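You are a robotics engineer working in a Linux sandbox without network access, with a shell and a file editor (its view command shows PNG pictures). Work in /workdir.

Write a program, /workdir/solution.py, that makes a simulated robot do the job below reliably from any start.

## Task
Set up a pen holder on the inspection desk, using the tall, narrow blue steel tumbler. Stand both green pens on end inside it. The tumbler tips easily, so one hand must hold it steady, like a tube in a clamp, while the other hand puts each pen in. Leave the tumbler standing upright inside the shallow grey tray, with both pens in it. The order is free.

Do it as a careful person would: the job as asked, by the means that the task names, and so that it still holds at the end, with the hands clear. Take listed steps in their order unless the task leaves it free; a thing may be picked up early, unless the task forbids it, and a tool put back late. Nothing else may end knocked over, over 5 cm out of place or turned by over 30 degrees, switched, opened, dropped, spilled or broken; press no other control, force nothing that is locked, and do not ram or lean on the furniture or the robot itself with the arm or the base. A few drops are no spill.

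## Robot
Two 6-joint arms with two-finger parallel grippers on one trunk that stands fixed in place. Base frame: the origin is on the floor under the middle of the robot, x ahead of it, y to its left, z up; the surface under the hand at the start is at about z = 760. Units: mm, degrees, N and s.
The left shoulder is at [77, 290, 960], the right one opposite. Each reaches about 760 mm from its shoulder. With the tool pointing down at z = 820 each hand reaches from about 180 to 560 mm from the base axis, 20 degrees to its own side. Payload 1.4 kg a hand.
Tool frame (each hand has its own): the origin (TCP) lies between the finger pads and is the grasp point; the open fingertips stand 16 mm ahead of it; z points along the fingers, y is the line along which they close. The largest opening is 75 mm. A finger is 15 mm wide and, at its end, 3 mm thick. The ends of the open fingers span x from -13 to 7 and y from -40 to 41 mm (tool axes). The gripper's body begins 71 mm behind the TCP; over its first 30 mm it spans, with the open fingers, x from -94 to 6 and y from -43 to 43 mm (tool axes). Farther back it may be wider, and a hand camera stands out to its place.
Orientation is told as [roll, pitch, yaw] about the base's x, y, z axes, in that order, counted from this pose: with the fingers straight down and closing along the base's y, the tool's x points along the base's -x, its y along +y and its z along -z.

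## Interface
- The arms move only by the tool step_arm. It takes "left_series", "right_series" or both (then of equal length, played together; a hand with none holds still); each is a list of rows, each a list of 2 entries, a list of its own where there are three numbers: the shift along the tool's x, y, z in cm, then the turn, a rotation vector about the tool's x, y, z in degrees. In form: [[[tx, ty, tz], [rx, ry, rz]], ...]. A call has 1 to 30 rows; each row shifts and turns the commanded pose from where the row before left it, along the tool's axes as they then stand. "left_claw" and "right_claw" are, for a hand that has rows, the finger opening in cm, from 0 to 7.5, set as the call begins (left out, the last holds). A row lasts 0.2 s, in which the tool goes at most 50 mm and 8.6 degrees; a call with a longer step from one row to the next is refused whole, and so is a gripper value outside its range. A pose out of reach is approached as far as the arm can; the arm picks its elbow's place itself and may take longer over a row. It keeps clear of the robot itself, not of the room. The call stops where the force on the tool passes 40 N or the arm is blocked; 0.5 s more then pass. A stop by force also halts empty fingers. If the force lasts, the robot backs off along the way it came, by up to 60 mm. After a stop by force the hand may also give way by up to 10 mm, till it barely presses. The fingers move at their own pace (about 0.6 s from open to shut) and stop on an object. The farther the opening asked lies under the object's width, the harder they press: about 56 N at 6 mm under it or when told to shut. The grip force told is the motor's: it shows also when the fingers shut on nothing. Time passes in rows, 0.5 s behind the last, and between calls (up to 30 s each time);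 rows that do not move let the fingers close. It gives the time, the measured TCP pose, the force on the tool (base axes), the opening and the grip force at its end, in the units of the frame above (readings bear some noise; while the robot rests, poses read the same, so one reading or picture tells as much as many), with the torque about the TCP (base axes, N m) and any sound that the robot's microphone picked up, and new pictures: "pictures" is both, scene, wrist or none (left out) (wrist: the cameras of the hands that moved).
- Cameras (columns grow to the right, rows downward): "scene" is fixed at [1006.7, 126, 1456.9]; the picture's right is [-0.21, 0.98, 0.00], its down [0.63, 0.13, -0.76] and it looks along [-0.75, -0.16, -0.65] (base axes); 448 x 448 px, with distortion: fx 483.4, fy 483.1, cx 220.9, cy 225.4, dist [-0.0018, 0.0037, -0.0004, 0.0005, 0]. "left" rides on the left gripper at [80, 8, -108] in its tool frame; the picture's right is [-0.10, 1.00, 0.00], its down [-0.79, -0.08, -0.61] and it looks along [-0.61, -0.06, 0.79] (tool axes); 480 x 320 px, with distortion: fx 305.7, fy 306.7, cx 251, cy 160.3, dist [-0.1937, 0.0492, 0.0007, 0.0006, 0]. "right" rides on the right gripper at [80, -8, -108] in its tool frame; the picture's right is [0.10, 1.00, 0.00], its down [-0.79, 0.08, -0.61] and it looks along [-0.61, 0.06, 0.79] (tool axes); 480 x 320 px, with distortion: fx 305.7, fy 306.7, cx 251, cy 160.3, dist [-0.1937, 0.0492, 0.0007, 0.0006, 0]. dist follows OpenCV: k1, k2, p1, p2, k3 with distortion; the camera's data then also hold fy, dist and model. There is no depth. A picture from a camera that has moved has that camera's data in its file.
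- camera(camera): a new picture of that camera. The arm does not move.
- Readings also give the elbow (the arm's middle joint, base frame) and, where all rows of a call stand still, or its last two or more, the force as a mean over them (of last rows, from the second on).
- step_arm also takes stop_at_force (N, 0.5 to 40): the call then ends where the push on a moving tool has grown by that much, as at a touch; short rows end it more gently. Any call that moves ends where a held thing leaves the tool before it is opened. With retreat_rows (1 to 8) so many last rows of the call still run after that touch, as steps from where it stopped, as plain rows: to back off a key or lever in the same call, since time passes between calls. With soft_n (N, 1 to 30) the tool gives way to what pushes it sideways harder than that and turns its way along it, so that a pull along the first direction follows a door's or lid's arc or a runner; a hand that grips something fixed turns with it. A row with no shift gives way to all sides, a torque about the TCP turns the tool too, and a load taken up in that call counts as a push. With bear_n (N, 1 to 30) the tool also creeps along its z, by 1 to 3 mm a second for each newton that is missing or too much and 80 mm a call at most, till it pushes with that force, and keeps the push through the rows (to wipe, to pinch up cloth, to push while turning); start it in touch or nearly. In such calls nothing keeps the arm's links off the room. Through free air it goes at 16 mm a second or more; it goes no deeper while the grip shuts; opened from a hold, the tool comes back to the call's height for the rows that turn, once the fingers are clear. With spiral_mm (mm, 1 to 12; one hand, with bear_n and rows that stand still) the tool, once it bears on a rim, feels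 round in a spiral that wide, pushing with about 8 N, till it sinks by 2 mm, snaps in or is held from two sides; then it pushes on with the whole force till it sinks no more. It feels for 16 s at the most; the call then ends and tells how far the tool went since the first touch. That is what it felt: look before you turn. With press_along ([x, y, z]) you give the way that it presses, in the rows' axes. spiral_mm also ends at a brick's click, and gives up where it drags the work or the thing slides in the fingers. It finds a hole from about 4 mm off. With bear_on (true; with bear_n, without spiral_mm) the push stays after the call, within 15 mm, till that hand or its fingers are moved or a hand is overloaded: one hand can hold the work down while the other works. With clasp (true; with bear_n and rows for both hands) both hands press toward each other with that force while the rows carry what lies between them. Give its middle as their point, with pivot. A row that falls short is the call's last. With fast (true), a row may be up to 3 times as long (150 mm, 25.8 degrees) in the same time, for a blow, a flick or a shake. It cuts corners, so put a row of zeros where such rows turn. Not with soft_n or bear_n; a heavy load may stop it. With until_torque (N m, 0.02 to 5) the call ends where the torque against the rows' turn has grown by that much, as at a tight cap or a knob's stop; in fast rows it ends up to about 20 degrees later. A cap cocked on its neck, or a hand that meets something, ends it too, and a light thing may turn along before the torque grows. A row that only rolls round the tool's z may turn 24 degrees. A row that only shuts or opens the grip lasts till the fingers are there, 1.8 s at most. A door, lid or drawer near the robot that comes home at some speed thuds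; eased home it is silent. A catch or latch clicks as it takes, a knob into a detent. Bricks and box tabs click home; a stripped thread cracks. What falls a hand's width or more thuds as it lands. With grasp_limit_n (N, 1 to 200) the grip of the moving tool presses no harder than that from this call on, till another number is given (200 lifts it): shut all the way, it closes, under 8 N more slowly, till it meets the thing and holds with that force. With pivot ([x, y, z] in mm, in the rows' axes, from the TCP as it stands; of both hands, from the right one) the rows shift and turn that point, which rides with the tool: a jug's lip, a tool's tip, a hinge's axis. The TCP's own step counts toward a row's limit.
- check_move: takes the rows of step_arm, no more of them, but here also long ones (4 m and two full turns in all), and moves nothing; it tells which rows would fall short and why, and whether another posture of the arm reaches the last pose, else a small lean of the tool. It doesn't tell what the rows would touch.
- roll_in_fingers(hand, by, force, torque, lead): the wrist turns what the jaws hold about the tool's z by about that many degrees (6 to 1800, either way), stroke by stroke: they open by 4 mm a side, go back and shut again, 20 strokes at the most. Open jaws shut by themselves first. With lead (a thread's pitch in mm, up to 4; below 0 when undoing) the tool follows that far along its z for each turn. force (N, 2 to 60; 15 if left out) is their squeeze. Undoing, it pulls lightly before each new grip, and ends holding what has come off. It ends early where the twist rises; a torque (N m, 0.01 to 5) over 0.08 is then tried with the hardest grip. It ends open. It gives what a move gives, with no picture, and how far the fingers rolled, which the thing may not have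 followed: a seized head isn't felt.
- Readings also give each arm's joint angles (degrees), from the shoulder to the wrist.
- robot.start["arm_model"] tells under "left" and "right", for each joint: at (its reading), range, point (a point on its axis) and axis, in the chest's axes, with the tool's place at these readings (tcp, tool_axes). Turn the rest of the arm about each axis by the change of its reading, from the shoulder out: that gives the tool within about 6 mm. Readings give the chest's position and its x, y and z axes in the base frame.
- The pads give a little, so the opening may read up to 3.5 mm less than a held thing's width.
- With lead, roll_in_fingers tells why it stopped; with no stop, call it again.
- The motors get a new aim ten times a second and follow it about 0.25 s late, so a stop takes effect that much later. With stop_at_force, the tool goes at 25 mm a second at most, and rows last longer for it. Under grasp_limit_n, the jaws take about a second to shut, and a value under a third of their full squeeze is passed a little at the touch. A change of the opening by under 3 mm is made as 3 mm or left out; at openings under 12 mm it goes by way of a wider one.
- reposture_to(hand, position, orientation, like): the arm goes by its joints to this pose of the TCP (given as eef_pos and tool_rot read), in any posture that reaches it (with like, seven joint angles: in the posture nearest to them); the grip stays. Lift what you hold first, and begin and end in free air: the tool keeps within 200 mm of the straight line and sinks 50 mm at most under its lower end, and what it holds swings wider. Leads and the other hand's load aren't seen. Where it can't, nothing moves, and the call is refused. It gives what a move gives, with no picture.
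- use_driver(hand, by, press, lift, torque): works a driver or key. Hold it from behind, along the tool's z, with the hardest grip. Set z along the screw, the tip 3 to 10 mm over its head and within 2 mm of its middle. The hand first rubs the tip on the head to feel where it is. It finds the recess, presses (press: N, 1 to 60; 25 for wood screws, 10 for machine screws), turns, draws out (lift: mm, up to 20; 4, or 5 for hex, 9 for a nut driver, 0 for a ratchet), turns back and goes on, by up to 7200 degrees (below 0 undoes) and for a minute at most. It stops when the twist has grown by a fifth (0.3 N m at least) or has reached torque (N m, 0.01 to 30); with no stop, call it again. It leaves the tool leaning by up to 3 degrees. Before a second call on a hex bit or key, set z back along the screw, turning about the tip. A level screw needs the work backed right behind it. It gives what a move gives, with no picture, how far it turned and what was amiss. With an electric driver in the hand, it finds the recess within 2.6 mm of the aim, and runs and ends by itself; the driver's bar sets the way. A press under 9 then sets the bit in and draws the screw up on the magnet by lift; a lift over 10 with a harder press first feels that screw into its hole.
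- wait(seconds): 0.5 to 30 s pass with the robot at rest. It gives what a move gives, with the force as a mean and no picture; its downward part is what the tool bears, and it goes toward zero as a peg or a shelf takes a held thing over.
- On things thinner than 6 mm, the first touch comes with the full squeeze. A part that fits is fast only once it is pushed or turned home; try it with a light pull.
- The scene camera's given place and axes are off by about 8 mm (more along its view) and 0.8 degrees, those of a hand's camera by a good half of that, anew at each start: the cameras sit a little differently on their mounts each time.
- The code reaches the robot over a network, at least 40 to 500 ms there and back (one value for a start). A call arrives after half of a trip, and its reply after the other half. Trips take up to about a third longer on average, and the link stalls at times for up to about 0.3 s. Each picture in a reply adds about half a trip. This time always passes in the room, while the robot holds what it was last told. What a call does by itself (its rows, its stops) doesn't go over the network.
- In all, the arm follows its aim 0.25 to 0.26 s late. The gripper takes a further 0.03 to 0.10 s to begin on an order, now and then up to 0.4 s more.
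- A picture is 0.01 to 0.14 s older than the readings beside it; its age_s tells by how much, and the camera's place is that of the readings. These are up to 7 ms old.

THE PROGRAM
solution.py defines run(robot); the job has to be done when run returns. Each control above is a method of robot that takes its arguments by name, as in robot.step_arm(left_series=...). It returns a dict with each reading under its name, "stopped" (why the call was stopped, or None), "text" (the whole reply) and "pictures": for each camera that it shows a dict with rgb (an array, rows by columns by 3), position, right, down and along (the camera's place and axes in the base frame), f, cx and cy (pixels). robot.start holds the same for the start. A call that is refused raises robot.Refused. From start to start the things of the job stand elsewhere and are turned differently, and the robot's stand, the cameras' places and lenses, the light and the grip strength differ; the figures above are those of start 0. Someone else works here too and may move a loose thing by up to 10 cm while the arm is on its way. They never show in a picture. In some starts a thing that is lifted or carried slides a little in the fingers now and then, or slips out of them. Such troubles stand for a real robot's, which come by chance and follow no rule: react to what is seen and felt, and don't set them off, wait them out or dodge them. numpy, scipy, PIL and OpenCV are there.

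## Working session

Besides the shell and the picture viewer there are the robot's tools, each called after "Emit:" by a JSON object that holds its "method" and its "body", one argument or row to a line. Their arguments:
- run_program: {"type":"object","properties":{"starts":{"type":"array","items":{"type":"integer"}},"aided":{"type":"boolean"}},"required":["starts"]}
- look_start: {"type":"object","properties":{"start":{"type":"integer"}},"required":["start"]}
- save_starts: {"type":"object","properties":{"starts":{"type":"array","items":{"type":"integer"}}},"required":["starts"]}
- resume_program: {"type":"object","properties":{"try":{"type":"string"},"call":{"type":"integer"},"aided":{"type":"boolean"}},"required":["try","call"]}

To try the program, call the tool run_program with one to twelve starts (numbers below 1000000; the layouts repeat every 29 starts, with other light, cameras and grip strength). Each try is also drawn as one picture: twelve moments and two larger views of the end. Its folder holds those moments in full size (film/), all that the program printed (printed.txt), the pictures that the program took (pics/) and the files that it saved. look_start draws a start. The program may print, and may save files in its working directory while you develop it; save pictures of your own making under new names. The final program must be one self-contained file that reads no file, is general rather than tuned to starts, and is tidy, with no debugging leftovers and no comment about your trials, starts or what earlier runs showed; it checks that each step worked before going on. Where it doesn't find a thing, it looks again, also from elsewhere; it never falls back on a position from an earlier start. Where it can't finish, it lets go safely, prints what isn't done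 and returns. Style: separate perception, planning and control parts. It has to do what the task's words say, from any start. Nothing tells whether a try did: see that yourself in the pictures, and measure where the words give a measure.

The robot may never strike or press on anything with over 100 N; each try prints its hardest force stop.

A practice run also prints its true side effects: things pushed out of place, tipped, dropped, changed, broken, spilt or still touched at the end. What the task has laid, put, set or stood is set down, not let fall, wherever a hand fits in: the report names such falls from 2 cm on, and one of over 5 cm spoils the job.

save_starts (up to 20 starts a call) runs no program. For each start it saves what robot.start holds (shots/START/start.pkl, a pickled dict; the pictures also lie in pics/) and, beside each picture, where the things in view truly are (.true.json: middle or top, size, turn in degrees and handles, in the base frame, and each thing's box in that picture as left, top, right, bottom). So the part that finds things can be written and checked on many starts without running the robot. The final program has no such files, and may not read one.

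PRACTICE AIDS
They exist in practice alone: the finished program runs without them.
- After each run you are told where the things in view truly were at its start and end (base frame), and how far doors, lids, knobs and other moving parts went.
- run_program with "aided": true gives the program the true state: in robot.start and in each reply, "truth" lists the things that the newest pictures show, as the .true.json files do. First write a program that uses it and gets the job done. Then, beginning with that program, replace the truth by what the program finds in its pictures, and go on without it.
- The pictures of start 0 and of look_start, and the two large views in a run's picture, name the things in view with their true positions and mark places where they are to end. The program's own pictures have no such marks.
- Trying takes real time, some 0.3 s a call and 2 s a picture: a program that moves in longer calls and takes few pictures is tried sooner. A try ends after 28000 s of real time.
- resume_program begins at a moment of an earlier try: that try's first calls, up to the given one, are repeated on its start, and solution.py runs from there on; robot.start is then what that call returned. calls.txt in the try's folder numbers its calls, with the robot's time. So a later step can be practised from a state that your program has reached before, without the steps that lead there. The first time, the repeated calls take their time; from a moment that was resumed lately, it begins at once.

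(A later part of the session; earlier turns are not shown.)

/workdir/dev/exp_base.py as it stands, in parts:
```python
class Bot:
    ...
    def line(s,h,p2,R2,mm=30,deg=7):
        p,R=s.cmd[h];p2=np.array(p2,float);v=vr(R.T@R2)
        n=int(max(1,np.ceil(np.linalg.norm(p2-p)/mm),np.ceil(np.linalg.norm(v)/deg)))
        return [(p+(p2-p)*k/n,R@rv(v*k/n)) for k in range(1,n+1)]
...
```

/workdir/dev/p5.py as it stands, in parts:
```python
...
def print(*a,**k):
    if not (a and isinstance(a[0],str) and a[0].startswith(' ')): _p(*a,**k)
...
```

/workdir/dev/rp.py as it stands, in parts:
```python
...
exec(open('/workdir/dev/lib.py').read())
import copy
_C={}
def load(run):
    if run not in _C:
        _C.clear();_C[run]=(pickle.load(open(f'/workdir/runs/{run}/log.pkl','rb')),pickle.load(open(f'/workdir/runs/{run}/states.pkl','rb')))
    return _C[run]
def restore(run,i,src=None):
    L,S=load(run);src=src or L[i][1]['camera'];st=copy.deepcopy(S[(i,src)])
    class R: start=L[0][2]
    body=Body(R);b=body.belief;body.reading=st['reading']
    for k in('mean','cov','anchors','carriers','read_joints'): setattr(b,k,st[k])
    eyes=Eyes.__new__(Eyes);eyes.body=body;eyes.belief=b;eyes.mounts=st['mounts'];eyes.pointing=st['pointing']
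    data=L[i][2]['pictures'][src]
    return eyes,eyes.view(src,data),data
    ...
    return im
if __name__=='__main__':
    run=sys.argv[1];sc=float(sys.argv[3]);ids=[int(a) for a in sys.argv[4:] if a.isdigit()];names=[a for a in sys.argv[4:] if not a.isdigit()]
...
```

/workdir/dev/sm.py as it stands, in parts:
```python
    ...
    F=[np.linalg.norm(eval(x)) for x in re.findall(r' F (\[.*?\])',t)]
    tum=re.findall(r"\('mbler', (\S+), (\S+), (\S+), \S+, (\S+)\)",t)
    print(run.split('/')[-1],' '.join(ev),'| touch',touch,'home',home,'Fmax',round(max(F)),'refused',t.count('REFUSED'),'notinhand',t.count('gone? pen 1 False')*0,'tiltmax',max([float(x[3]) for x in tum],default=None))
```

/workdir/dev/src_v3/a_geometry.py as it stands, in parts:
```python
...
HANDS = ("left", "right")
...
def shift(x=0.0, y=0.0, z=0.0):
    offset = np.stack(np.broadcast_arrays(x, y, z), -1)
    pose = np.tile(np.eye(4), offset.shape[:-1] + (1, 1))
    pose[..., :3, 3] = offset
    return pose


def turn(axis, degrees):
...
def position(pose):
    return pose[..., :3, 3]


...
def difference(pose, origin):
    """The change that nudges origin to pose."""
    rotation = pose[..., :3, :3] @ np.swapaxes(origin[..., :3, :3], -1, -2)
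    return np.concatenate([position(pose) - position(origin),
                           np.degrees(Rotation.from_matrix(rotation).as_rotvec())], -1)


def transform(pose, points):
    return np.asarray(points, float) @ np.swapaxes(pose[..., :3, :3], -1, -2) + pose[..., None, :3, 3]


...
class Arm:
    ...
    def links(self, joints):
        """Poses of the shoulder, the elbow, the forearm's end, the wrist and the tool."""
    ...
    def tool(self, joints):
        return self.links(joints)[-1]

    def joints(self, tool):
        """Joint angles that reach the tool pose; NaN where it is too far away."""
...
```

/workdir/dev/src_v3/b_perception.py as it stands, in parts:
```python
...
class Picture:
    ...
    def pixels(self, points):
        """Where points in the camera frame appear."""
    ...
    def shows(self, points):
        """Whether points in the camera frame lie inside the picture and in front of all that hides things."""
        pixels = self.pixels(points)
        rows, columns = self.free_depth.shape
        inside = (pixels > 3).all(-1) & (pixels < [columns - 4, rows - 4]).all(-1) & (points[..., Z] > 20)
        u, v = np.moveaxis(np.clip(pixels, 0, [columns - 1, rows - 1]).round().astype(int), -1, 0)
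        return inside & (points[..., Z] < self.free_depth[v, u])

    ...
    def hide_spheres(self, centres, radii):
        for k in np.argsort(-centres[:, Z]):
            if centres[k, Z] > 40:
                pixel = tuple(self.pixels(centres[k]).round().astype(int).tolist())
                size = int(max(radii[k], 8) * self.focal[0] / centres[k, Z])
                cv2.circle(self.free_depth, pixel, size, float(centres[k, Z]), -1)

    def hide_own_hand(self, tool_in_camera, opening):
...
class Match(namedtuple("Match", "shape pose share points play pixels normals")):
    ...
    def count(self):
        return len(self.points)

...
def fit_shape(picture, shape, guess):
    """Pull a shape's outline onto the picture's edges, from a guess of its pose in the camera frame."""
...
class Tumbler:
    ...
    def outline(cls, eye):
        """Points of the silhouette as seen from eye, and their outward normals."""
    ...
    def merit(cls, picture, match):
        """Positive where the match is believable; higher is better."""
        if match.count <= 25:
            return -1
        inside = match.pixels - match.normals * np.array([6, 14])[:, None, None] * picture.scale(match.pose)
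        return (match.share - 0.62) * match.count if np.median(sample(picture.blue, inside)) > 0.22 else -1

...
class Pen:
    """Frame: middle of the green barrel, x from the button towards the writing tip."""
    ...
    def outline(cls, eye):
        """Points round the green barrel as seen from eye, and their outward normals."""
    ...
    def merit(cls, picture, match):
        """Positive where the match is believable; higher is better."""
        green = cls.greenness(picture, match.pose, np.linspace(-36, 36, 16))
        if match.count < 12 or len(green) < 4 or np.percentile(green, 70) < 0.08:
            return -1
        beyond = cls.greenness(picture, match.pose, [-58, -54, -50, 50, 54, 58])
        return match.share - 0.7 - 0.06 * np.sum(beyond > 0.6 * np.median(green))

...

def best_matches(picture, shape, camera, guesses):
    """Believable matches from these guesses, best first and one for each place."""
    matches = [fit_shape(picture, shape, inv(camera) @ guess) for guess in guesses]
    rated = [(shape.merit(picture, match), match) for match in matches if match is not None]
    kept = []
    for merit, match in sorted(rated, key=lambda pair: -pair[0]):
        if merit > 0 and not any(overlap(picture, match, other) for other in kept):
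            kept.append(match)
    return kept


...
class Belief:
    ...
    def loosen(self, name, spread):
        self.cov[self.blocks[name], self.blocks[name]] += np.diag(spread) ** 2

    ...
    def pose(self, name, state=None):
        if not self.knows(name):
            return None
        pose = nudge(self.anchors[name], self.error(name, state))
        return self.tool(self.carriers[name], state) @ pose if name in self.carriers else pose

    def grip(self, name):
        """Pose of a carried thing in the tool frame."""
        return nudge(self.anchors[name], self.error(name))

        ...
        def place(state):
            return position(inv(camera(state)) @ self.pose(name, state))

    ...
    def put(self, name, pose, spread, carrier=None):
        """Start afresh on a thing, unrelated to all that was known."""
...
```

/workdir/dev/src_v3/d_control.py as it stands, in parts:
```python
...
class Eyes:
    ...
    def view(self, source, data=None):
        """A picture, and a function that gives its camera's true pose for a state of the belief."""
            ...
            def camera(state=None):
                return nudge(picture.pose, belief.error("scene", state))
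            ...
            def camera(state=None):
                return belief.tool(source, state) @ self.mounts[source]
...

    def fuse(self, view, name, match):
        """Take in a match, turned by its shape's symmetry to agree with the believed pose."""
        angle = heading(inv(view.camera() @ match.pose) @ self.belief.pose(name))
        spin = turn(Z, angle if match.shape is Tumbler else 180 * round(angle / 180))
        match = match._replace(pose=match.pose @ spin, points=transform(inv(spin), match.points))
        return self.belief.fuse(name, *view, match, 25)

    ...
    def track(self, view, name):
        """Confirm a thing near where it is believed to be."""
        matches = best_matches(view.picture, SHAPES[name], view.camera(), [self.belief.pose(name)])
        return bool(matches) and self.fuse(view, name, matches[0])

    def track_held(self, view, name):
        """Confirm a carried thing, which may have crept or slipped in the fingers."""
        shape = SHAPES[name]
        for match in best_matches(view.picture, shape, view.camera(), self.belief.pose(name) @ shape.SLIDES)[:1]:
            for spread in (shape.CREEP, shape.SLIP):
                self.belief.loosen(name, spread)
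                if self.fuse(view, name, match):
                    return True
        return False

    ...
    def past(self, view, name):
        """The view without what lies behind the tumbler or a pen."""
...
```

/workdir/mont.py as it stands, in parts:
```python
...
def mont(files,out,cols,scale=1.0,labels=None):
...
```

```bash
cd /workdir; export OMP_NUM_THREADS=1 OPENBLAS_NUM_THREADS=1; cat > dev/h1.py <<'E'
exec(open('/workdir/dev/rp.py').read().split("if __name__")[0])
run=sys.argv[1];ims=[];ids=[int(a) for a in sys.argv[2:]]
for i in ids:
    eyes,v,data=restore(run,i);b=eyes.belief;n=[k for k in b.carriers if 'pen' in k][0]
    v=eyes.past(v,'tumbler');pic=v.picture;P=inv(v.camera())@b.pose(n)
    c=pic.pixels(position(P)).round().astype(int);sc=5;H=45
    im=cv2.resize((255*(data['rgb'][...,::-1]/255.)**0.7).astype(np.uint8),None,fx=sc,fy=sc,interpolation=cv2.INTER_CUBIC)
    raw=im.copy()
    pt=lambda u:tuple(((u+.5)*sc-.5).round().astype(int).tolist())
    pts=transform(P,Pen.outline(position(inv(P)))[0])
    for u,s in zip(pic.pixels(pts),pic.shows(pts)): cv2.circle(im,pt(u),2 if s else 0,(0,0,255),-1)
    for k,g in enumerate(b.pose(n)@Pen.SLIDES):
        m=fit_shape(pic,Pen,inv(v.camera())@g)
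        if m is not None and k%7 in (0,5,6): print(i,k,'%.2f/%d %.2f'%(m.share,m.count,Pen.merit(pic,m)),difference(inv(b.tool('right'))@v.camera()@m.pose,b.grip(n)))
    m=best_matches(pic,Pen,v.camera(),b.pose(n)@Pen.SLIDES)[0]
    for u in m.pixels: cv2.circle(im,pt(u),2,(0,255,255),-1)
    for q in (raw,im): ims.append(np.ascontiguousarray(q[max(c[1]-H,0)*sc:(c[1]+H)*sc,(c[0]-25)*sc:(c[0]+25)*sc]))
mont(ims,'/workdir/pics/m1.png',6,1.0,[i for i in ids for _ in (0,1)])
E
python3 dev/h1.py 013_start26 86 102 176
```

```text
Traceback (most recent call last):
  File "/workdir/dev/h1.py", line 5, in <module>
    v=eyes.past(v,'tumbler');pic=v.picture;P=inv(v.camera())@b.pose(n)
  File "/workdir/src/d_control.py", line 204, in past
    picture = copy(view.picture)
TypeError: 'module' object is not callable. Did you mean: 'copy.copy(...)'?
```

View /workdir/pics/m1.png

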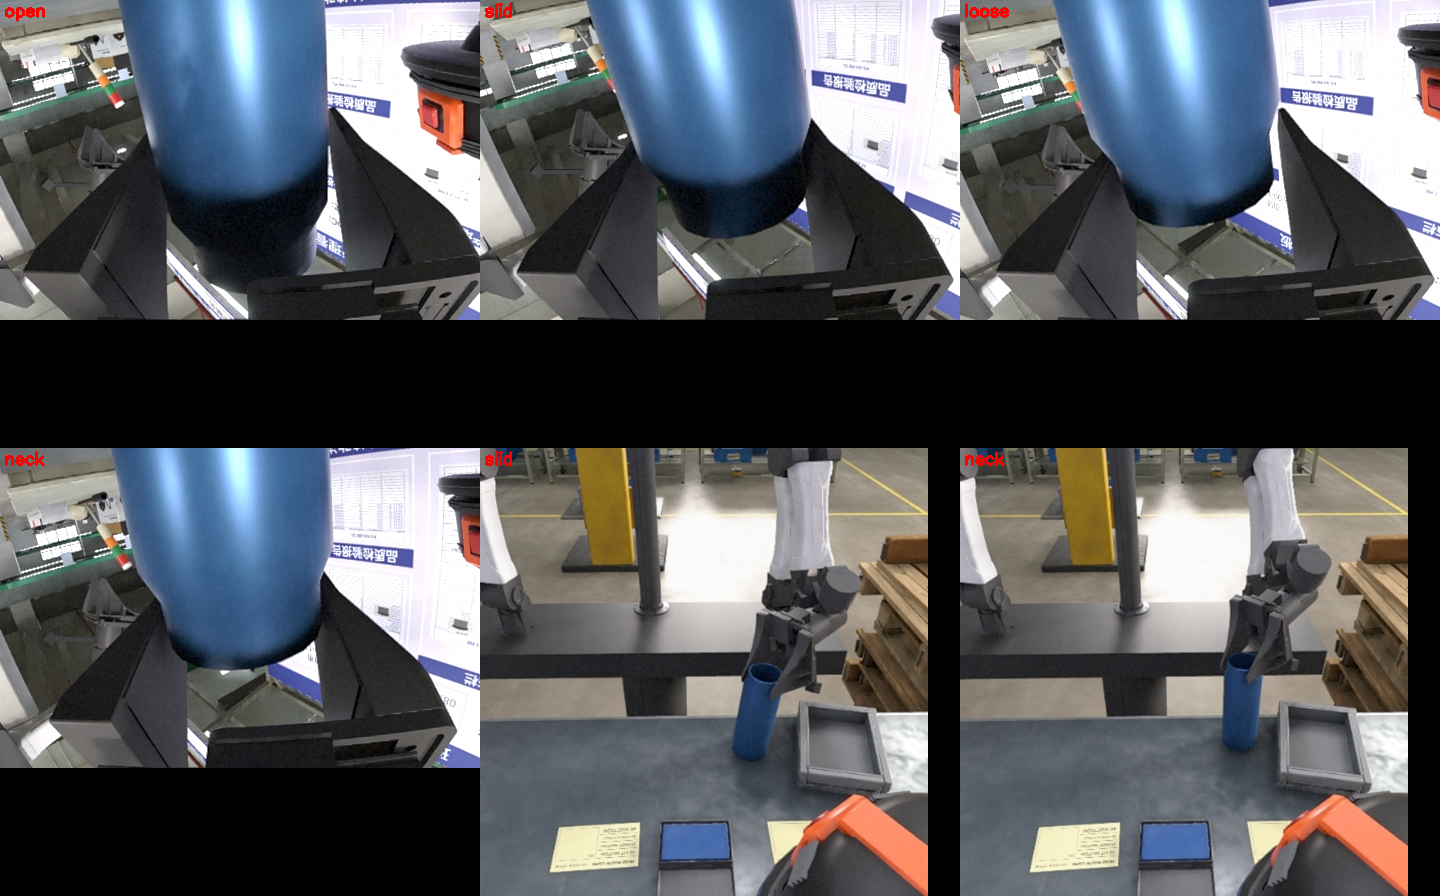

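```bash
cd /workdir; export OMP_NUM_THREADS=1 OPENBLAS_NUM_THREADS=1; sed -i 's/^import copy$/from copy import deepcopy/; s/copy\.deepcopy/deepcopy/' dev/rp.py; python3 dev/h1.py 013_start26 86 102 176
```

```text
86 0 0.75/18 0.05 [-3.2  1.  -2.9  1.6  1.  -2.4]
86 5 1.00/21 0.30 [ -0.7   7.7 -21.6  -1.7  27.7   6. ]
86 6 0.81/17 0.11 [-13.9  -3.4   9.2   5.1 -24.9  -5.4]
86 7 0.77/20 0.07 [-7.2 -0.3 -0.9  1.7  1.1 -2.5]
86 12 1.00/21 0.30 [ -4.6   6.8 -19.7  -1.5  27.7   5.8]
86 13 0.83/19 0.13 [-19.1  -4.3  10.9   3.7 -25.4  -4.1]
86 14 0.67/12 -0.03 [ 0.7  2.1 -4.9  0.8  0.3 -1.2]
86 19 1.00/20 0.30 [  3.6   9.2 -23.7  -1.6  27.8   5.6]
86 20 0.83/15 0.13 [-10.1  -2.4   7.4   5.  -24.9  -5.3]
102 0 0.79/22 0.09 [-3.3 -0.1 -0.5 -0.1 -0.1  0.2]
102 5 1.00/26 0.30 [ -3.9   5.2 -17.7   0.   24.9   8.5]
102 6 0.82/23 0.12 [-10.2  -4.7  13.7   2.  -25.5  -4.5]
102 7 0.81/25 0.11 [-6.1 -1.2  2.1 -0.2 -0.1  0.6]
102 12 1.00/27 0.30 [ -6.5   4.2 -15.1   0.1  25.1   8.5]
102 13 0.82/23 0.12 [-13.   -5.7  16.3   1.9 -25.5  -4.5]
102 14 0.77/20 0.07 [-0.1  1.1 -3.5 -0.3 -0.4  0.8]
102 19 1.00/26 0.30 [ -1.3   6.  -20.3   0.   24.7   9.1]
102 20 0.80/20 0.10 [ -7.   -3.5  10.6   2.3 -25.3  -5.1]
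176 0 0.70/14 0.00 [-1.9 -2.  -1.3  2.3  1.1 -3.4]
176 5 1.00/20 0.30 [  2.6   5.3 -24.4  -0.5  31.6   3.1]
176 6 0.76/13 0.06 [-13.2  -4.9  11.4   4.3 -25.6  -4.6]
176 7 0.75/18 0.05 [-6.6 -3.   1.2  2.4  1.3 -3.4]
176 12 1.00/20 0.30 [ -1.5   4.4 -22.3  -0.5  31.7   3.2]
176 13 0.76/16 0.06 [-18.6  -5.5  10.7   3.3 -25.9  -3.7]
176 14 0.67/10 -1.00 [ 8.3 -3.6  5.4  2.7  1.4 -4. ]
176 19 1.00/19 0.30 [  6.4   6.2 -26.5  -0.7  31.5   3.2]
176 20 0.69/9 -1.00 [ -3.8  -5.   16.8   3.1 -26.   -3.5]
```

View /workdir/pics/m1.png

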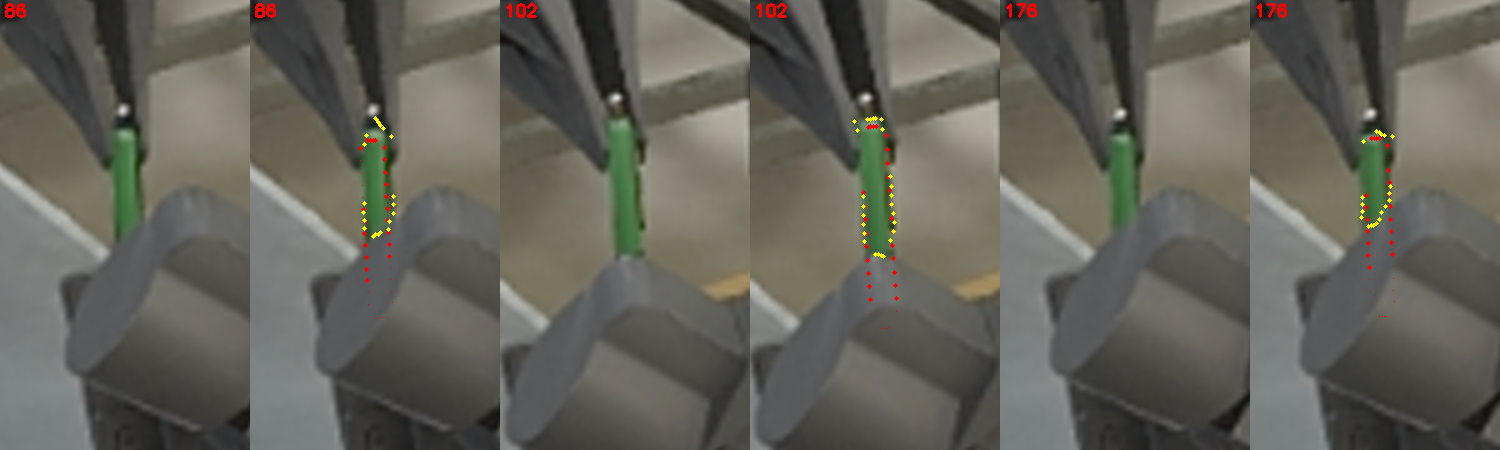

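```bash
cd /workdir; export OMP_NUM_THREADS=1 OPENBLAS_NUM_THREADS=1; cat > dev/h2.py <<'E'
exec(open('/workdir/dev/rp.py').read().split("if __name__")[0])
ims=[]
for a in sys.argv[1:]:
    run,i=a.split(':');i=int(i)
    L,S=load(run)
    while (i,'scene') not in S: i+=1
    eyes,v,data=restore(run,i);sc=2
    im=cv2.resize((255*(data['rgb'][...,::-1]/255.)**0.6).astype(np.uint8),None,fx=sc,fy=sc,interpolation=cv2.INTER_CUBIC)
    m=cv2.resize((v.picture.free_depth<9000).astype(np.uint8),None,fx=sc,fy=sc,interpolation=cv2.INTER_NEAREST)
    cs,_=cv2.findContours(m,cv2.RETR_LIST,cv2.CHAIN_APPROX_NONE);cv2.drawContours(im,cs,-1,(0,0,255),1)
    b=eyes.belief
    for h in HANDS:
        for k,P in enumerate(b.arms[h].links(b.joints(h))[1:4]):
            u=v.picture.pixels(transform(inv(v.camera())@P,np.r_[np.zeros((1,3)),40*np.eye(3)]))*sc
            for j,c in enumerate([(0,0,255),(0,255,0),(255,0,0)]): cv2.line(im,tuple(u[0].round().astype(int).tolist()),tuple(u[j+1].round().astype(int).tolist()),c,1)
    ims.append(np.ascontiguousarray(im[:640,60:860]))
mont(ims,'/workdir/pics/m1.png',2,1.0,sys.argv[1:])
E
python3 dev/h2.py 013_start26:86 013_start4:85 013_start16:80 013_start28:80
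```

```text
(no output)
```

View /workdir/pics/m1.png

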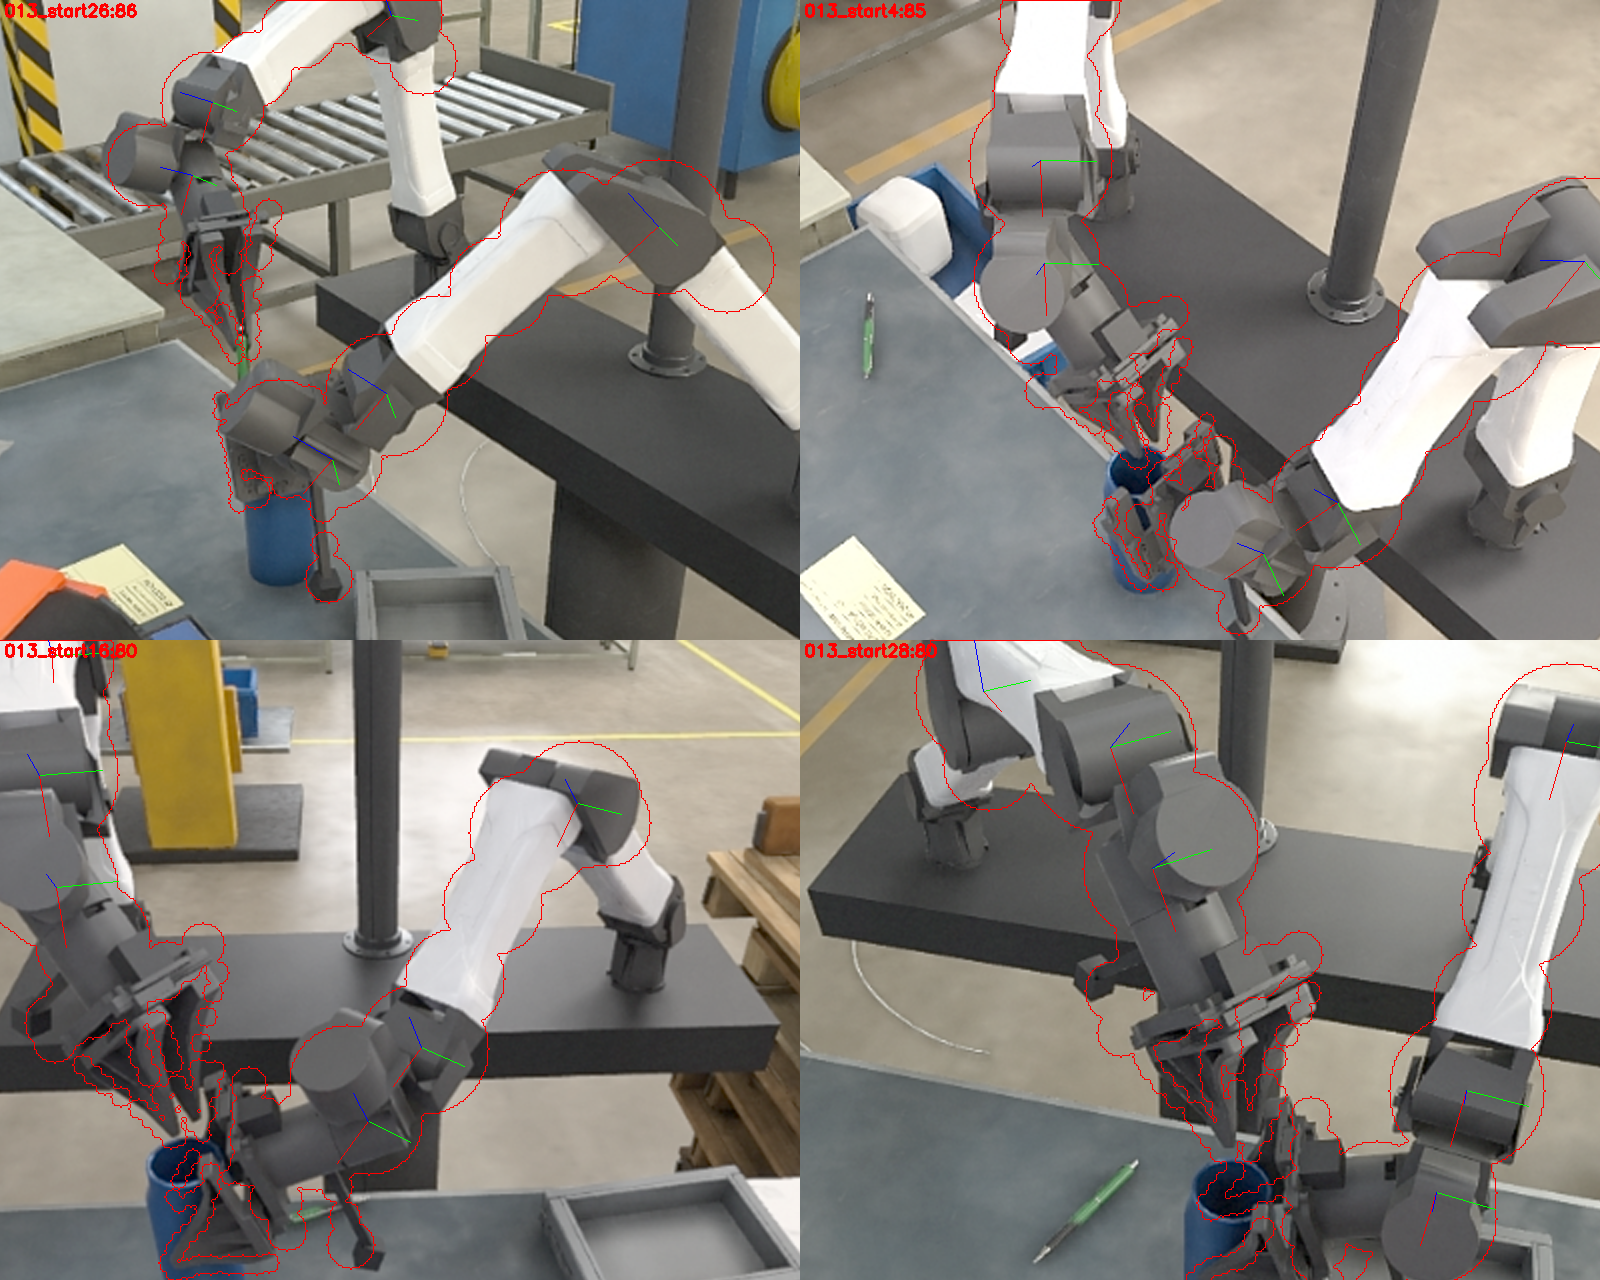

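```bash
cd /workdir; grep -v "pointing\|gone?\|fuse\|settle" runs/013_start26/trace.txt | sed "s/ (' tray.*//; s/ ('pen', 288, -144, 4, -79, 54)//; s/'mbler', //" | cut -c1-150 | awk '/#273 /,/#318 /' | grep -v " n3 \| n4 "; echo ...; grep -v "pointing\|gone?\|fuse\|settle" runs/013_start26/trace.txt | sed "s/ (' tray.*//; s/ ('pen', 288, -144, 4, -79, 54)//; s/'mbler', //" | cut -c1-150 | awk '/#334 /,/#420 /' | grep  "camera\|Setb\|in hand\|fetch\|touch\| l n" | cut -c1-130; grep -B1 -A3 "#109 \|#281 " runs/013_start26/trace.txt | grep "#109\|#281" | cut -c100-500
```

```text
    #273 r n7  t 423.3 [449.9, -58.2, 1043.7] F [1.0, -0.6, 1.4] w 9.4 20.7 
Setback: the pen does not go in.
    #274 r n2  t 424.3 [449.9, -58.2, 1043.6] F [0.0, -0.56, 1.62] w 9.4 19.9 
    #275 r n9  t 426.7 [452.3, -58.3, 1133.4] F [-2.0, -0.4, -2.4] w 9.4 20.2 
    #276 camera scene (462, -35, 855, -52, 12) ('pen', 453, -35, 1087, 74, 88)
    #277 r n12  t 430.1 [405.5, -143.4, 969.2] F [4.6, 0.3, 0.3] w 9.4 19.6 
    #278 camera right (462, -35, 855, -52, 12) ('pen', 414, -123, 923, 55, 87)
      in hand right [ 0.2 -0.4 -3.1  0.2 20.8 -0.8] [ 418.6 -122.8  925.6] [   0.6   -0.3 -100. ]
    #279 camera scene (462, -35, 855, -52, 12) ('pen', 414, -123, 923, 55, 87)
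      in hand scene [-17.8  -0.4 -18.2   0.2  59.   -0.8] [ 406.5 -144.   951.2] [-25.5 -56.  -78.8]
    #280 r n9  t 432.7 [408.0, -140.6, 1019.1] F [-0.2, 1.4, 2.3] w 9.4 20.7 {'right hand out of reach, approached as far as the arm can': 'row 5 (row
    #281 r n9  t 433.7 [409.7, -136.4, 1018.8] F [-2.8, -1.8, 0.5] w 9.2 20.8 {'right hand out of reach, approached as far as the arm can': 'row 2 (ro
Setback: the right hand did not arrive.
    #282 r n2  t 434.7 [409.7, -136.3, 1018.9] F [-2.6, -2.4, 0.56] w 9.2 20.5 
    #284 camera scene (462, -34, 855, -52, 12) ('pen', 421, -106, 979, 59, 88)
    #285 r n26  t 442.2 [384.2, -438.6, 827.6] F [-3.6, 1.9, 0.4] w 9.2 19.8 
    #289 r n7 {'bear_n': 2} t 448.3 [376.0, -443.2, 776.1] F [0.6, 0.64, 5.01] w 9.0 18.9 
      touched 4.923391804617609
    #291 r n7  t 451.9 [368.6, -439.3, 825.7] F [-0.9, 0.2, -1.3] w 36.0 0.1 
    #292 camera scene (462, -34, 855, -52, 12) ('pen', 355, -406, 766, 123, 54)
  fetch pick pen 2 -18.149154289078595 {'pen 2': (array([ 376.1, -423.7,  764.9]), 120)}
    #293 r n11 {'right_claw': 3.6} t 455.1 [389.0, -457.6, 835.5] F [-4.8, 3.3, 1.1] w 36.0 0.0 
    #295 camera right (462, -34, 855, -52, 12) ('pen', 355, -406, 766, 123, 54)
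      offset 55.0 [-4.6 -4.2  0.2 -0.6  0.8 -0.4]
    #296 r n5  t 458.3 [380.6, -453.1, 795.8] F [0.4, 0.7, 1.0] w 36.0 0.0 
    #299 camera right (462, -34, 855, -52, 12) ('pen', 355, -406, 766, 123, 54)
      offset 20 [ 1.6  0.5  1.7 -0.2 -0.7 -0.8]
    #303 r n7 {'bear_n': 3} t 466.7 [378.5, -453.1, 781.6] F [-5.92, 4.07, 5.4] w 36.0 0.1 
      touched 9.69763801894203
Setback: the fingers came down on something.
    #304 r n2  t 467.7 [378.5, -453.1, 781.6] F [-5.21, 3.76, 5.03] w 36.0 0.0 
    #305 r n6  t 469.5 [378.7, -452.3, 819.3] F [1.4, -1.2, -1.7] w 36.0 0.1 
    #306 camera scene (462, -34, 855, -52, 12) ('pen', 355, -406, 766, 123, 54)
    #307 camera scene (462, -34, 855, -52, 12) ('pen', 355, -406, 766, 123, 54)
  fetch pick pen 2 -18.940011969677553 {'pen 2': (array([ 374.9, -423.8,  764.9]), 121)}
    #309 camera right (462, -34, 855, -52, 12) ('pen', 355, -406, 766, 123, 54)
      offset 55.0 [-1.3 -0.5  1.  -0.1  0.1  0.7]
    #310 r n5  t 473.3 [382.1, -455.7, 800.4] F [-1.3, 0.8, 1.7] w 36.0 0.0 
    #312 camera right (462, -34, 855, -52, 12) ('pen', 355, -406, 766, 123, 54)
      offset 20 [ 1.1  3.1 -0.9 -0.3 -0.2 -0.2]
    #316 r n7 {'bear_n': 3} t 480.5 [378.5, -451.2, 781.4] F [-6.48, 2.88, 5.16] w 36.2 0.2 
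      touched 9.656985675187343
Setback: the fingers came down on something.
    #317 r n2  t 481.5 [378.5, -451.2, 781.4] F [-6.1, 2.5, 5.18] w 36.2 0.8 
    #318 r n6  t 483.5 [380.4, -451.1, 819.7] F [-4.0, 2.8, -1.1] w 36.0 0.0 
...
    #334 camera right (462, -34, 855, -52, 12) ('pen', 426, -136, 916, 37, 91)
      in hand right [ 1.8 -0.8 -0.4  5.9  7.7  3.9] [ 424.7 -130.8  915. ] [ -3.2  -7.  -99.7]
    #335 camera scene (462, -34, 855, -52, 12) ('pen', 426, -136, 916, 37, 91)
      in hand scene [ 4.3 -1.1 -9.2  5.8  6.3  3.9] [ 424.4 -139.7  916.6] [ -2.5  -4.  -99.9]
    #339 camera right (462, -34, 855, -52, 12) ('pen', 465, -34, 1031, 42, 91)
      in hand right [ 8.4 -0.7 -8.9  6.1  5.1  3.5] [ 461.6  -37.2 1030. ] [   2.     1.8 -100. ]
    #340 camera scene (462, -34, 855, -52, 12) ('pen', 465, -34, 1031, 42, 91)
      in hand scene [ 8.6 -0.7 -9.5  6.3  7.3  3.1] [ 462.8  -40.1 1030. ] [   2.5   -1.9 -100. ]
Setback: the pen does not go in.
    #344 camera scene (463, -31, 854, -51, 9) ('pen', 462, -34, 1086, 16, 89)
    #346 camera right (463, -31, 854, -51, 9) ('pen', 430, -131, 918, 27, 90)
      in hand right [ 8.9 -0.7 -9.2  6.3  7.9  3.1] [ 426.8 -135.1  914. ] [  -0.4   -2.1 -100. ]
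    #347 camera scene (463, -31, 854, -51, 10) ('pen', 430, -131, 918, 27, 90)
      in hand scene [ -4.9  -0.5 -22.9   7.1  36.8   1.9] [ 422.4 -150.8  935.7] [-13.3 -48.8 -86.2]
    #351 camera right (463, -31, 854, -51, 10) ('pen', 467, -24, 1015, 71, 106)
      in hand right [ -0.6  -1.2 -17.8   7.2  42.2   1.2] [ 462.6  -35.1 1027.9] [ -2.6  -9.2 -99.5]
    #352 camera scene (463, -31, 854, -51, 10) ('pen', 467, -23, 1016, 71, 106)
      in hand scene [  3.8  -1.3 -18.4   7.1  39.7   1.7] [ 465.2  -31.4 1020.6] [ -5.   -4.9 -99.8]
    #355 camera right (463, -32, 854, -51, 10) ('pen', 462, -30, 1026, 66, 106)
      in hand right [  2.9  -1.6 -14.8   7.1  41.4   2. ] [ 462.6  -35.  1033.1] [  -0.9   -2.7 -100. ]
    #356 camera scene (463, -32, 854, -51, 10) ('pen', 462, -30, 1026, 66, 106)
      in hand scene [  6.5  -1.5 -14.3   7.   38.1   2.4] [ 463.3  -32.4 1028.9] [  -0.2    3.  -100. ]
    #358 camera right (463, -32, 854, -51, 10) ('pen', 454, -33, 1029, 68, 105)
      in hand right [ 8.9 -1.3 -9.7  7.1 43.4  2.4] [ 457.6  -34.2 1030.5] [ -3.8  -7.8 -99.6]
    #359 camera scene (463, -32, 854, -51, 10) ('pen', 454, -34, 1029, 68, 105)
      in hand scene [ 7.2 -1.3 -8.9  7.  39.1  2.8] [ 458.   -32.  1033.4] [  -2.2   -0.3 -100. ]
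    #361 camera right (463, -32, 854, -51, 10) ('pen', 458, -39, 996, 61, 104)
      in hand right [ 8.2 -1.1 -6.   7.1 42.5  2.5] [463.4 -36.1 998.9] [  3.   -5.2 -99.8]
    #362 camera scene (463, -32, 854, -51, 10) ('pen', 458, -39, 996, 61, 104)
      in hand scene [-0.5 -1.1 -8.   7.4 48.7  2.3] [ 458.7  -42.1 1009. ] [ -0.6 -15.1 -98.9]
Setback: the pen has missed the mouth.
    #365 camera scene (463, -32, 854, -51, 10) ('pen', 456, -38, 1038, 67, 107)
      touched 7.301399416495201
    #372 camera scene (463, -32, 854, -51, 10) ('pen', 365, -290, 766, 124, 54)
  fetch pick pen 2 -9.532333234136345 {'pen 2': (array([ 382.9, -306.1,  765. ]), 119)}
    #375 camera right (463, -32, 854, -51, 10) ('pen', 365, -290, 766, 124, 54)
    #378 camera right (463, -32, 854, -51, 10) ('pen', 365, -290, 766, 124, 54)
    #381 camera right (463, -32, 854, -51, 10) ('pen', 365, -290, 766, 124, 54)
      touched 2.906049426259756
    #386 camera right (463, -33, 854, -51, 10) ('pen', 365, -290, 766, 124, 54)
    #390 camera right (463, -33, 854, -51, 10) ('pen', 439, -136, 924, 52, 87)
      in hand right [ 2.7 -0.  -1.7  0.3  6.6 -0.6] [ 435.  -134.5  922.2] [  2.6  -3.7 -99.9]
    #391 camera scene (463, -33, 854, -51, 10) ('pen', 439, -136, 924, 52, 87)
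      in hand scene [  0.7  -0.5 -24.9   0.3  11.5  -0.5] [ 430.2 -155.5  935. ] [  0.4 -11.8 -99.3]
    #395 camera right (463, -33, 854, -51, 10) ('pen', 470, -20, 1020, 70, 89)
      in hand right [ 10.6  -1.2 -18.8   0.   23.3  -0.1] [ 459.7  -39.1 1023.4] [ -6.8 -19.1 -97.9]
    #396 camera scene (463, -33, 854, -51, 10) ('pen', 470, -20, 1020, 70, 89)
      in hand scene [ 12.5  -1.2 -17.6  -0.1  20.7   0.2] [ 461.7  -39.4 1018.3] [ -7.  -14.3 -98.7]
    #399 camera right (463, -33, 854, -51, 10) ('pen', 466, -21, 1036, 64, 87)
      in hand right [ 11.   -1.1 -15.9   0.2  20.4  -0.4] [ 461.5  -35.8 1033.2] [   1.6    0.6 -100. ]
    #400 camera scene (463, -33, 854, -51, 10) ('pen', 466, -21, 1037, 64, 87)
      in hand scene [ 11.6  -1.1 -15.5   0.1  18.2  -0.3] [ 460.7  -34.2 1032.4] [  2.2   4.5 -99.9]
    #402 camera right (463, -33, 854, -51, 10) ('pen', 463, -25, 1003, 62, 86)
      in hand right [ 16.3  -0.9 -11.8   0.3  20.1  -0.7] [459.1 -36.6 995. ] [  3.   -1.2 -99.9]
    #403 camera scene (463, -33, 854, -51, 10) ('pen', 463, -25, 1003, 62, 86)
      in hand scene [  2.5  -0.7 -18.1   0.3  34.9   0.5] [ 455.4  -44.2 1010.2] [ -6.7 -25.4 -96.5]
Setback: the pen has missed the mouth.
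    #406 camera scene (463, -33, 854, -51, 10) ('pen', 463, -25, 1030, 65, 87)
      touched 0.9841262271942242
    #416 l n4 {'left_claw': 7.5} t 630.9 [448.9, -45.6, 889.3] F [3.17, -0.16, 0.19] w 75.1 0.1 
    #417 l n11  t 633.8 [460.6, 21.4, 892.4] F [-1.5, -0.1, -1.4] w 75.1 0.1 
    #418 l n23 {'left_claw': 3.6} t 639.0 [374.8, 377.7, 1075.0] F [2.5, 0.3, 1.6] w 36.0 0.0 
ach, approached as far as the arm can': 'row 3 (row 3: joint 4 at its end (1 is at the shoulder); short by 13.0 mm and 5.0 degrees)'}
each, approached as far as the arm can': 'row 2 (row 2: joint 4 at its end (1 is at the shoulder); short by 14.0 mm and 3.0 degrees)'}
```

```bash
cd /workdir; export OMP_NUM_THREADS=1 OPENBLAS_NUM_THREADS=1
cat > dev/sub.py <<'E'
def sub(p,pairs):
    p='/workdir/src/'+p;s=open(p).read()
    for a,b in pairs:
        assert s.count(a)==1,(p,a,s.count(a))
        s=s.replace(a,b)
    open(p,'w').write(s)
E
python3 - <<'E'
exec(open('/workdir/dev/sub.py').read())
sub('b_perception.py',[
('''        for k in np.argsort(-centres[:, Z]):
            if centres[k, Z] > 40:
                pixel = tuple(self.pixels(centres[k]).round().astype(int).tolist())
                size = int(max(radii[k], 8) * self.focal[0] / centres[k, Z])
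                cv2.circle(self.free_depth, pixel, size, float(centres[k, Z]), -1)
''','''        """Mark spheres in the camera frame as blocked, with a margin for the corners of what they stand for."""
        depth = np.full_like(self.free_depth, np.inf)
        for k in np.argsort(-centres[:, Z]):
            if centres[k, Z] > 40:
                pixel = tuple(self.pixels(centres[k]).round().astype(int).tolist())
                size = int(max(1.35 * radii[k], 8) * self.focal[0] / centres[k, Z])
                cv2.circle(depth, pixel, size, float(centres[k, Z]), -1)
        self.free_depth = np.minimum(self.free_depth, depth)
'''),
('''def best_matches(picture, shape, camera, guesses):
    """Believable matches from these guesses, best first and one for each place."""
    matches = [fit_shape(picture, shape, inv(camera) @ guess) for guess in guesses]
    rated = [(shape.merit(picture, match), match) for match in matches if match is not None]
''','''def best_matches(picture, shape, camera, guesses, favour=1.0):
    """Believable matches from these guesses, best first and one for each place. The merit of the first guess
    counts favour times."""
    matches = [fit_shape(picture, shape, inv(camera) @ guess) for guess in guesses]
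    rated = [(shape.merit(picture, match) * (1 if k else favour), match)
             for k, match in enumerate(matches) if match is not None]
'''),
])
sub('d_control.py',[
('def fuse(self, view, name, match):','def fuse(self, view, name, match, gate=25):'),
('self.belief.fuse(name, *view, match, 25)','self.belief.fuse(name, *view, match, gate)'),
('''        for match in best_matches(view.picture, shape, view.camera(), self.belief.pose(name) @ shape.SLIDES)[:1]:
            for spread in (shape.CREEP, shape.SLIP):
                self.belief.loosen(name, spread)
                if self.fuse(view, name, match):
''','''        guesses = self.belief.pose(name) @ shape.SLIDES
        for match in best_matches(view.picture, shape, view.camera(), guesses, favour=1.4)[:1]:
            for spread, gate in ((shape.CREEP, 10), (shape.SLIP, 25)):
                self.belief.loosen(name, spread)
                if self.fuse(view, name, match, gate):
'''),
])
E
cat > dev/h3.py <<'E'
# held-pen views: from the grip as picked (+ a wrong pivot), what does one wrist + one scene view conclude?
exec(open('/workdir/dev/rp.py').read().split("if __name__")[0])
import io,contextlib
def one(run):
    L,S=load(run);out=[]
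    for (i,src) in sorted(S):
        st=S[(i,src)];n=[k for k in st['carriers'] if 'pen' in k]
        if src!='scene' or not n or (i-1,'right') not in S or L[i][0]!='camera': continue
        n=n[0];row=[]
        for wrong in (0,18,-18):
            with contextlib.redirect_stdout(io.StringIO()):
                e,v,_=restore(run,i-1);b=e.belief;a=b.anchors[n]
                W=shift(-35)@turn(Y,wrong)@shift(35)
                b.put(n,b.tool('right')@a@W,(3,1,3,1,2,1),'right')
                for s,j in(('right',i-1),('scene',i)):
                    v=e.view(s,L[j][2]['pictures'][s]);t=e.track(e.past(v,n),'tumbler');ok=e.track_held(e.past(v,'tumbler'),n)
            d=inv(a)@b.grip(n);row.append((np.degrees(np.arcsin(-d[Z,X])),position(inv(d)@shift(-35))[X]+35,ok,t))
        out.append(f"{i}:"+'/'.join(f'{r[0]:.0f}' for r in row)+f" s{row[0][1]:.0f}"+('' if row[0][2] else ' X')+('' if row[0][3] else ' noT'))
    return run+'  '+' | '.join(out)
if __name__=='__main__':
    from multiprocessing import Pool
    for r in Pool(2).map(one,[a.split('/')[-1] for a in sys.argv[1:]],1): print(r)
E
time python3 dev/h3.py runs/012_* runs/013_*
```

```text
012_start1  35:2/2/1 s3 | 41:2/2/1 s1 | 44:2/2/1 s1 | 94:1/2/-0 s2 | 99:3/4/2 s0 | 102:4/4/3 s-1
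012_start10  72:6/9/5 s3 | 78:6/9/6 s-2 | 82:8/9/8 s-23 | 86:5/9/5 s-2 | 89:4/8/3 s-2 | 137:-0/0/-1 s-0 | 141:4/2/1 s-1 | 144:0/-1/-4 s-1
012_start13  68:-0/14/-18 s0 X noT | 74:-0/14/-18 s-0 X | 79:-0/15/-18 s-0 X | 82:-0/15/-18 s-0 X | 132:-0/14/-17 s0 X noT | 138:0/15/-17 s-0 X | 141:-0/14/-18 s0 X
012_start3  55:2/6/-0 s0 | 59:-1/0/-2 s-1 | 62:0/7/-0 s-1 | 111:-0/3/-1 s1 | 116:-1/-1/-1 s-0 | 119:1/2/-2 s-0
013_start16  58:2/8/-1 s2 | 63:1/6/-1 s1 | 66:0/5/-1 s1 | 123:1/5/-0 s3 | 128:1/3/-1 s1 | 131:0/1/-1 s1
013_start20  56:1/15/-9 s-0 X | 62:1/14/-9 s-0 X | 65:0/15/-12 s-0 X | 136:1/14/-8 s-0 X | 140:1/14/-8 s-0 X | 143:1/14/-9 s-0 X
013_start22  57:0/12/-8 s2 | 63:0/8/-6 s0 | 66:-0/10/-9 s-0 | 116:-1/1/-5 s2 | 121:-2/-0/-7 s0 | 124:-1/-1/-7 s1
013_start26  86:1/16/-12 s2 | 91:-2/9/-12 s-0 | 95:-4/-6/-14 s-2 | 99:-6/-11/-17 s-0 | 102:-4/-5/-17 s0 | 108:-0/18/-18 s-1 | 176:-3/18/-15 s1 | 182:-2/-1/-10 s-1 | 187:-16/-15/-22 s3 | 194:-0/17/-21 s1 | 199:-2/7/-27 s-4 | 203:-1/8/-17 s0 | 206:-0/23/-20 s0 | 262:0/17/-11 s2 | 267:-4/-3/-17 s1 | 272:-11/6/-16 s-3 | 279:-1/43/-19 s-1 X | 335:-5/8/-3 s-3 | 340:-10/3/-10 s-2 | 347:-4/17/-13 s-2 | 352:-20/-8/-25 s1 | 356:-27/-22/-30 s-5 | 359:-26/-9/-31 s1 | 362:-24/-3/-26 s2 | 391:-16/18/-17 s1 | 396:-0/4/-14 s-2 | 400:-1/1/-14 s-1 | 403:-4/11/-10 s-3
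013_start28  59:3/6/4 s-2 | 65:1/3/2 s-1 | 68:2/3/3 s-3 | 120:2/9/2 s0 | 125:3/6/2 s-1 | 128:4/7/3 s-2
013_start4  65:1/3/0 s1 | 69:-0/3/-1 s-1 | 72:-2/-1/-2 s0 | 102:1/6/-1 s3 | 107:-2/-2/-1 s1 | 110:-0/2/-2 s1
real	1m32.889s
user	2m38.637s
sys	0m0.675s
```

```bash
cd /workdir; export OMP_NUM_THREADS=1 OPENBLAS_NUM_THREADS=1; cat > dev/h1.py <<'E'
exec(open('/workdir/dev/rp.py').read().split("if __name__")[0])
ims=[];lab=[]
for a in sys.argv[1:]:
    run,i=a.split(':');i=int(i);run=run.replace('_','_start')
    eyes,v,data=restore(run,i);b=eyes.belief;n=[k for k in b.carriers if 'pen' in k][0]
    v=eyes.past(v,'tumbler');pic=v.picture;P=inv(v.camera())@b.pose(n)
    c=pic.pixels(position(P)).round().astype(int);sc=4;H=60;W=45
    im=cv2.resize((255*(data['rgb'][...,::-1]/255.)**0.7).astype(np.uint8),None,fx=sc,fy=sc,interpolation=cv2.INTER_CUBIC)
    pt=lambda u:tuple(((u+.5)*sc-.5).round().astype(int).tolist())
    pts=transform(P,Pen.outline(position(inv(P)))[0])
    for u,s in zip(pic.pixels(pts),pic.shows(pts)): cv2.circle(im,pt(u),2 if s else 0,(0,0,255),-1)
    m=fit_shape(pic,Pen,P);print(a,'nominal',m and (round(m.share,2),m.count,round(Pen.merit(pic,m),2)))
    for m in best_matches(pic,Pen,v.camera(),b.pose(n)@Pen.SLIDES,1.4)[:1]:
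        print('  best',round(m.share,2),m.count,difference(inv(b.tool('right'))@v.camera()@m.pose,b.grip(n)))
        for u in m.pixels: cv2.circle(im,pt(u),2,(0,255,255),-1)
    im=cv2.copyMakeBorder(im,H*sc,H*sc,H*sc,H*sc,0);c=c+H
    ims.append(np.ascontiguousarray(im[(c[1]-H)*sc:(c[1]+H)*sc,(c[0]-W)*sc:(c[0]+W)*sc]));lab.append(a)
mont(ims,'/workdir/pics/m1.png',4,1.0,lab)
E
python3 dev/h1.py 012_10:82 012_10:78 012_13:68 012_13:74 013_20:56 013_20:62 013_26:86 013_26:91
```

```text
012_10:82 nominal (np.float64(0.91), 21, np.float64(0.21))
  best 1.0 36 [ -1.2 -17.4   1.1   2.2  -1.   -3.2]
012_10:78 nominal (np.float64(1.0), 20, np.float64(0.3))
  best 1.0 20 [-3.3 -2.5  2.6 -0.1 -0.7 -0.1]
012_13:68 nominal None
012_13:74 nominal None
013_20:56 nominal None
013_20:62 nominal None
013_26:86 nominal (np.float64(1.0), 13, -1)
  best 1.0 12 [-6.9  0.4  2.3  0.8 -8.6 -1.2]
013_26:91 nominal (np.float64(1.0), 34, np.float64(0.3))
  best 1.0 34 [ 5.1 -2.6 -1.1 -0.6  0.2  5.6]
```

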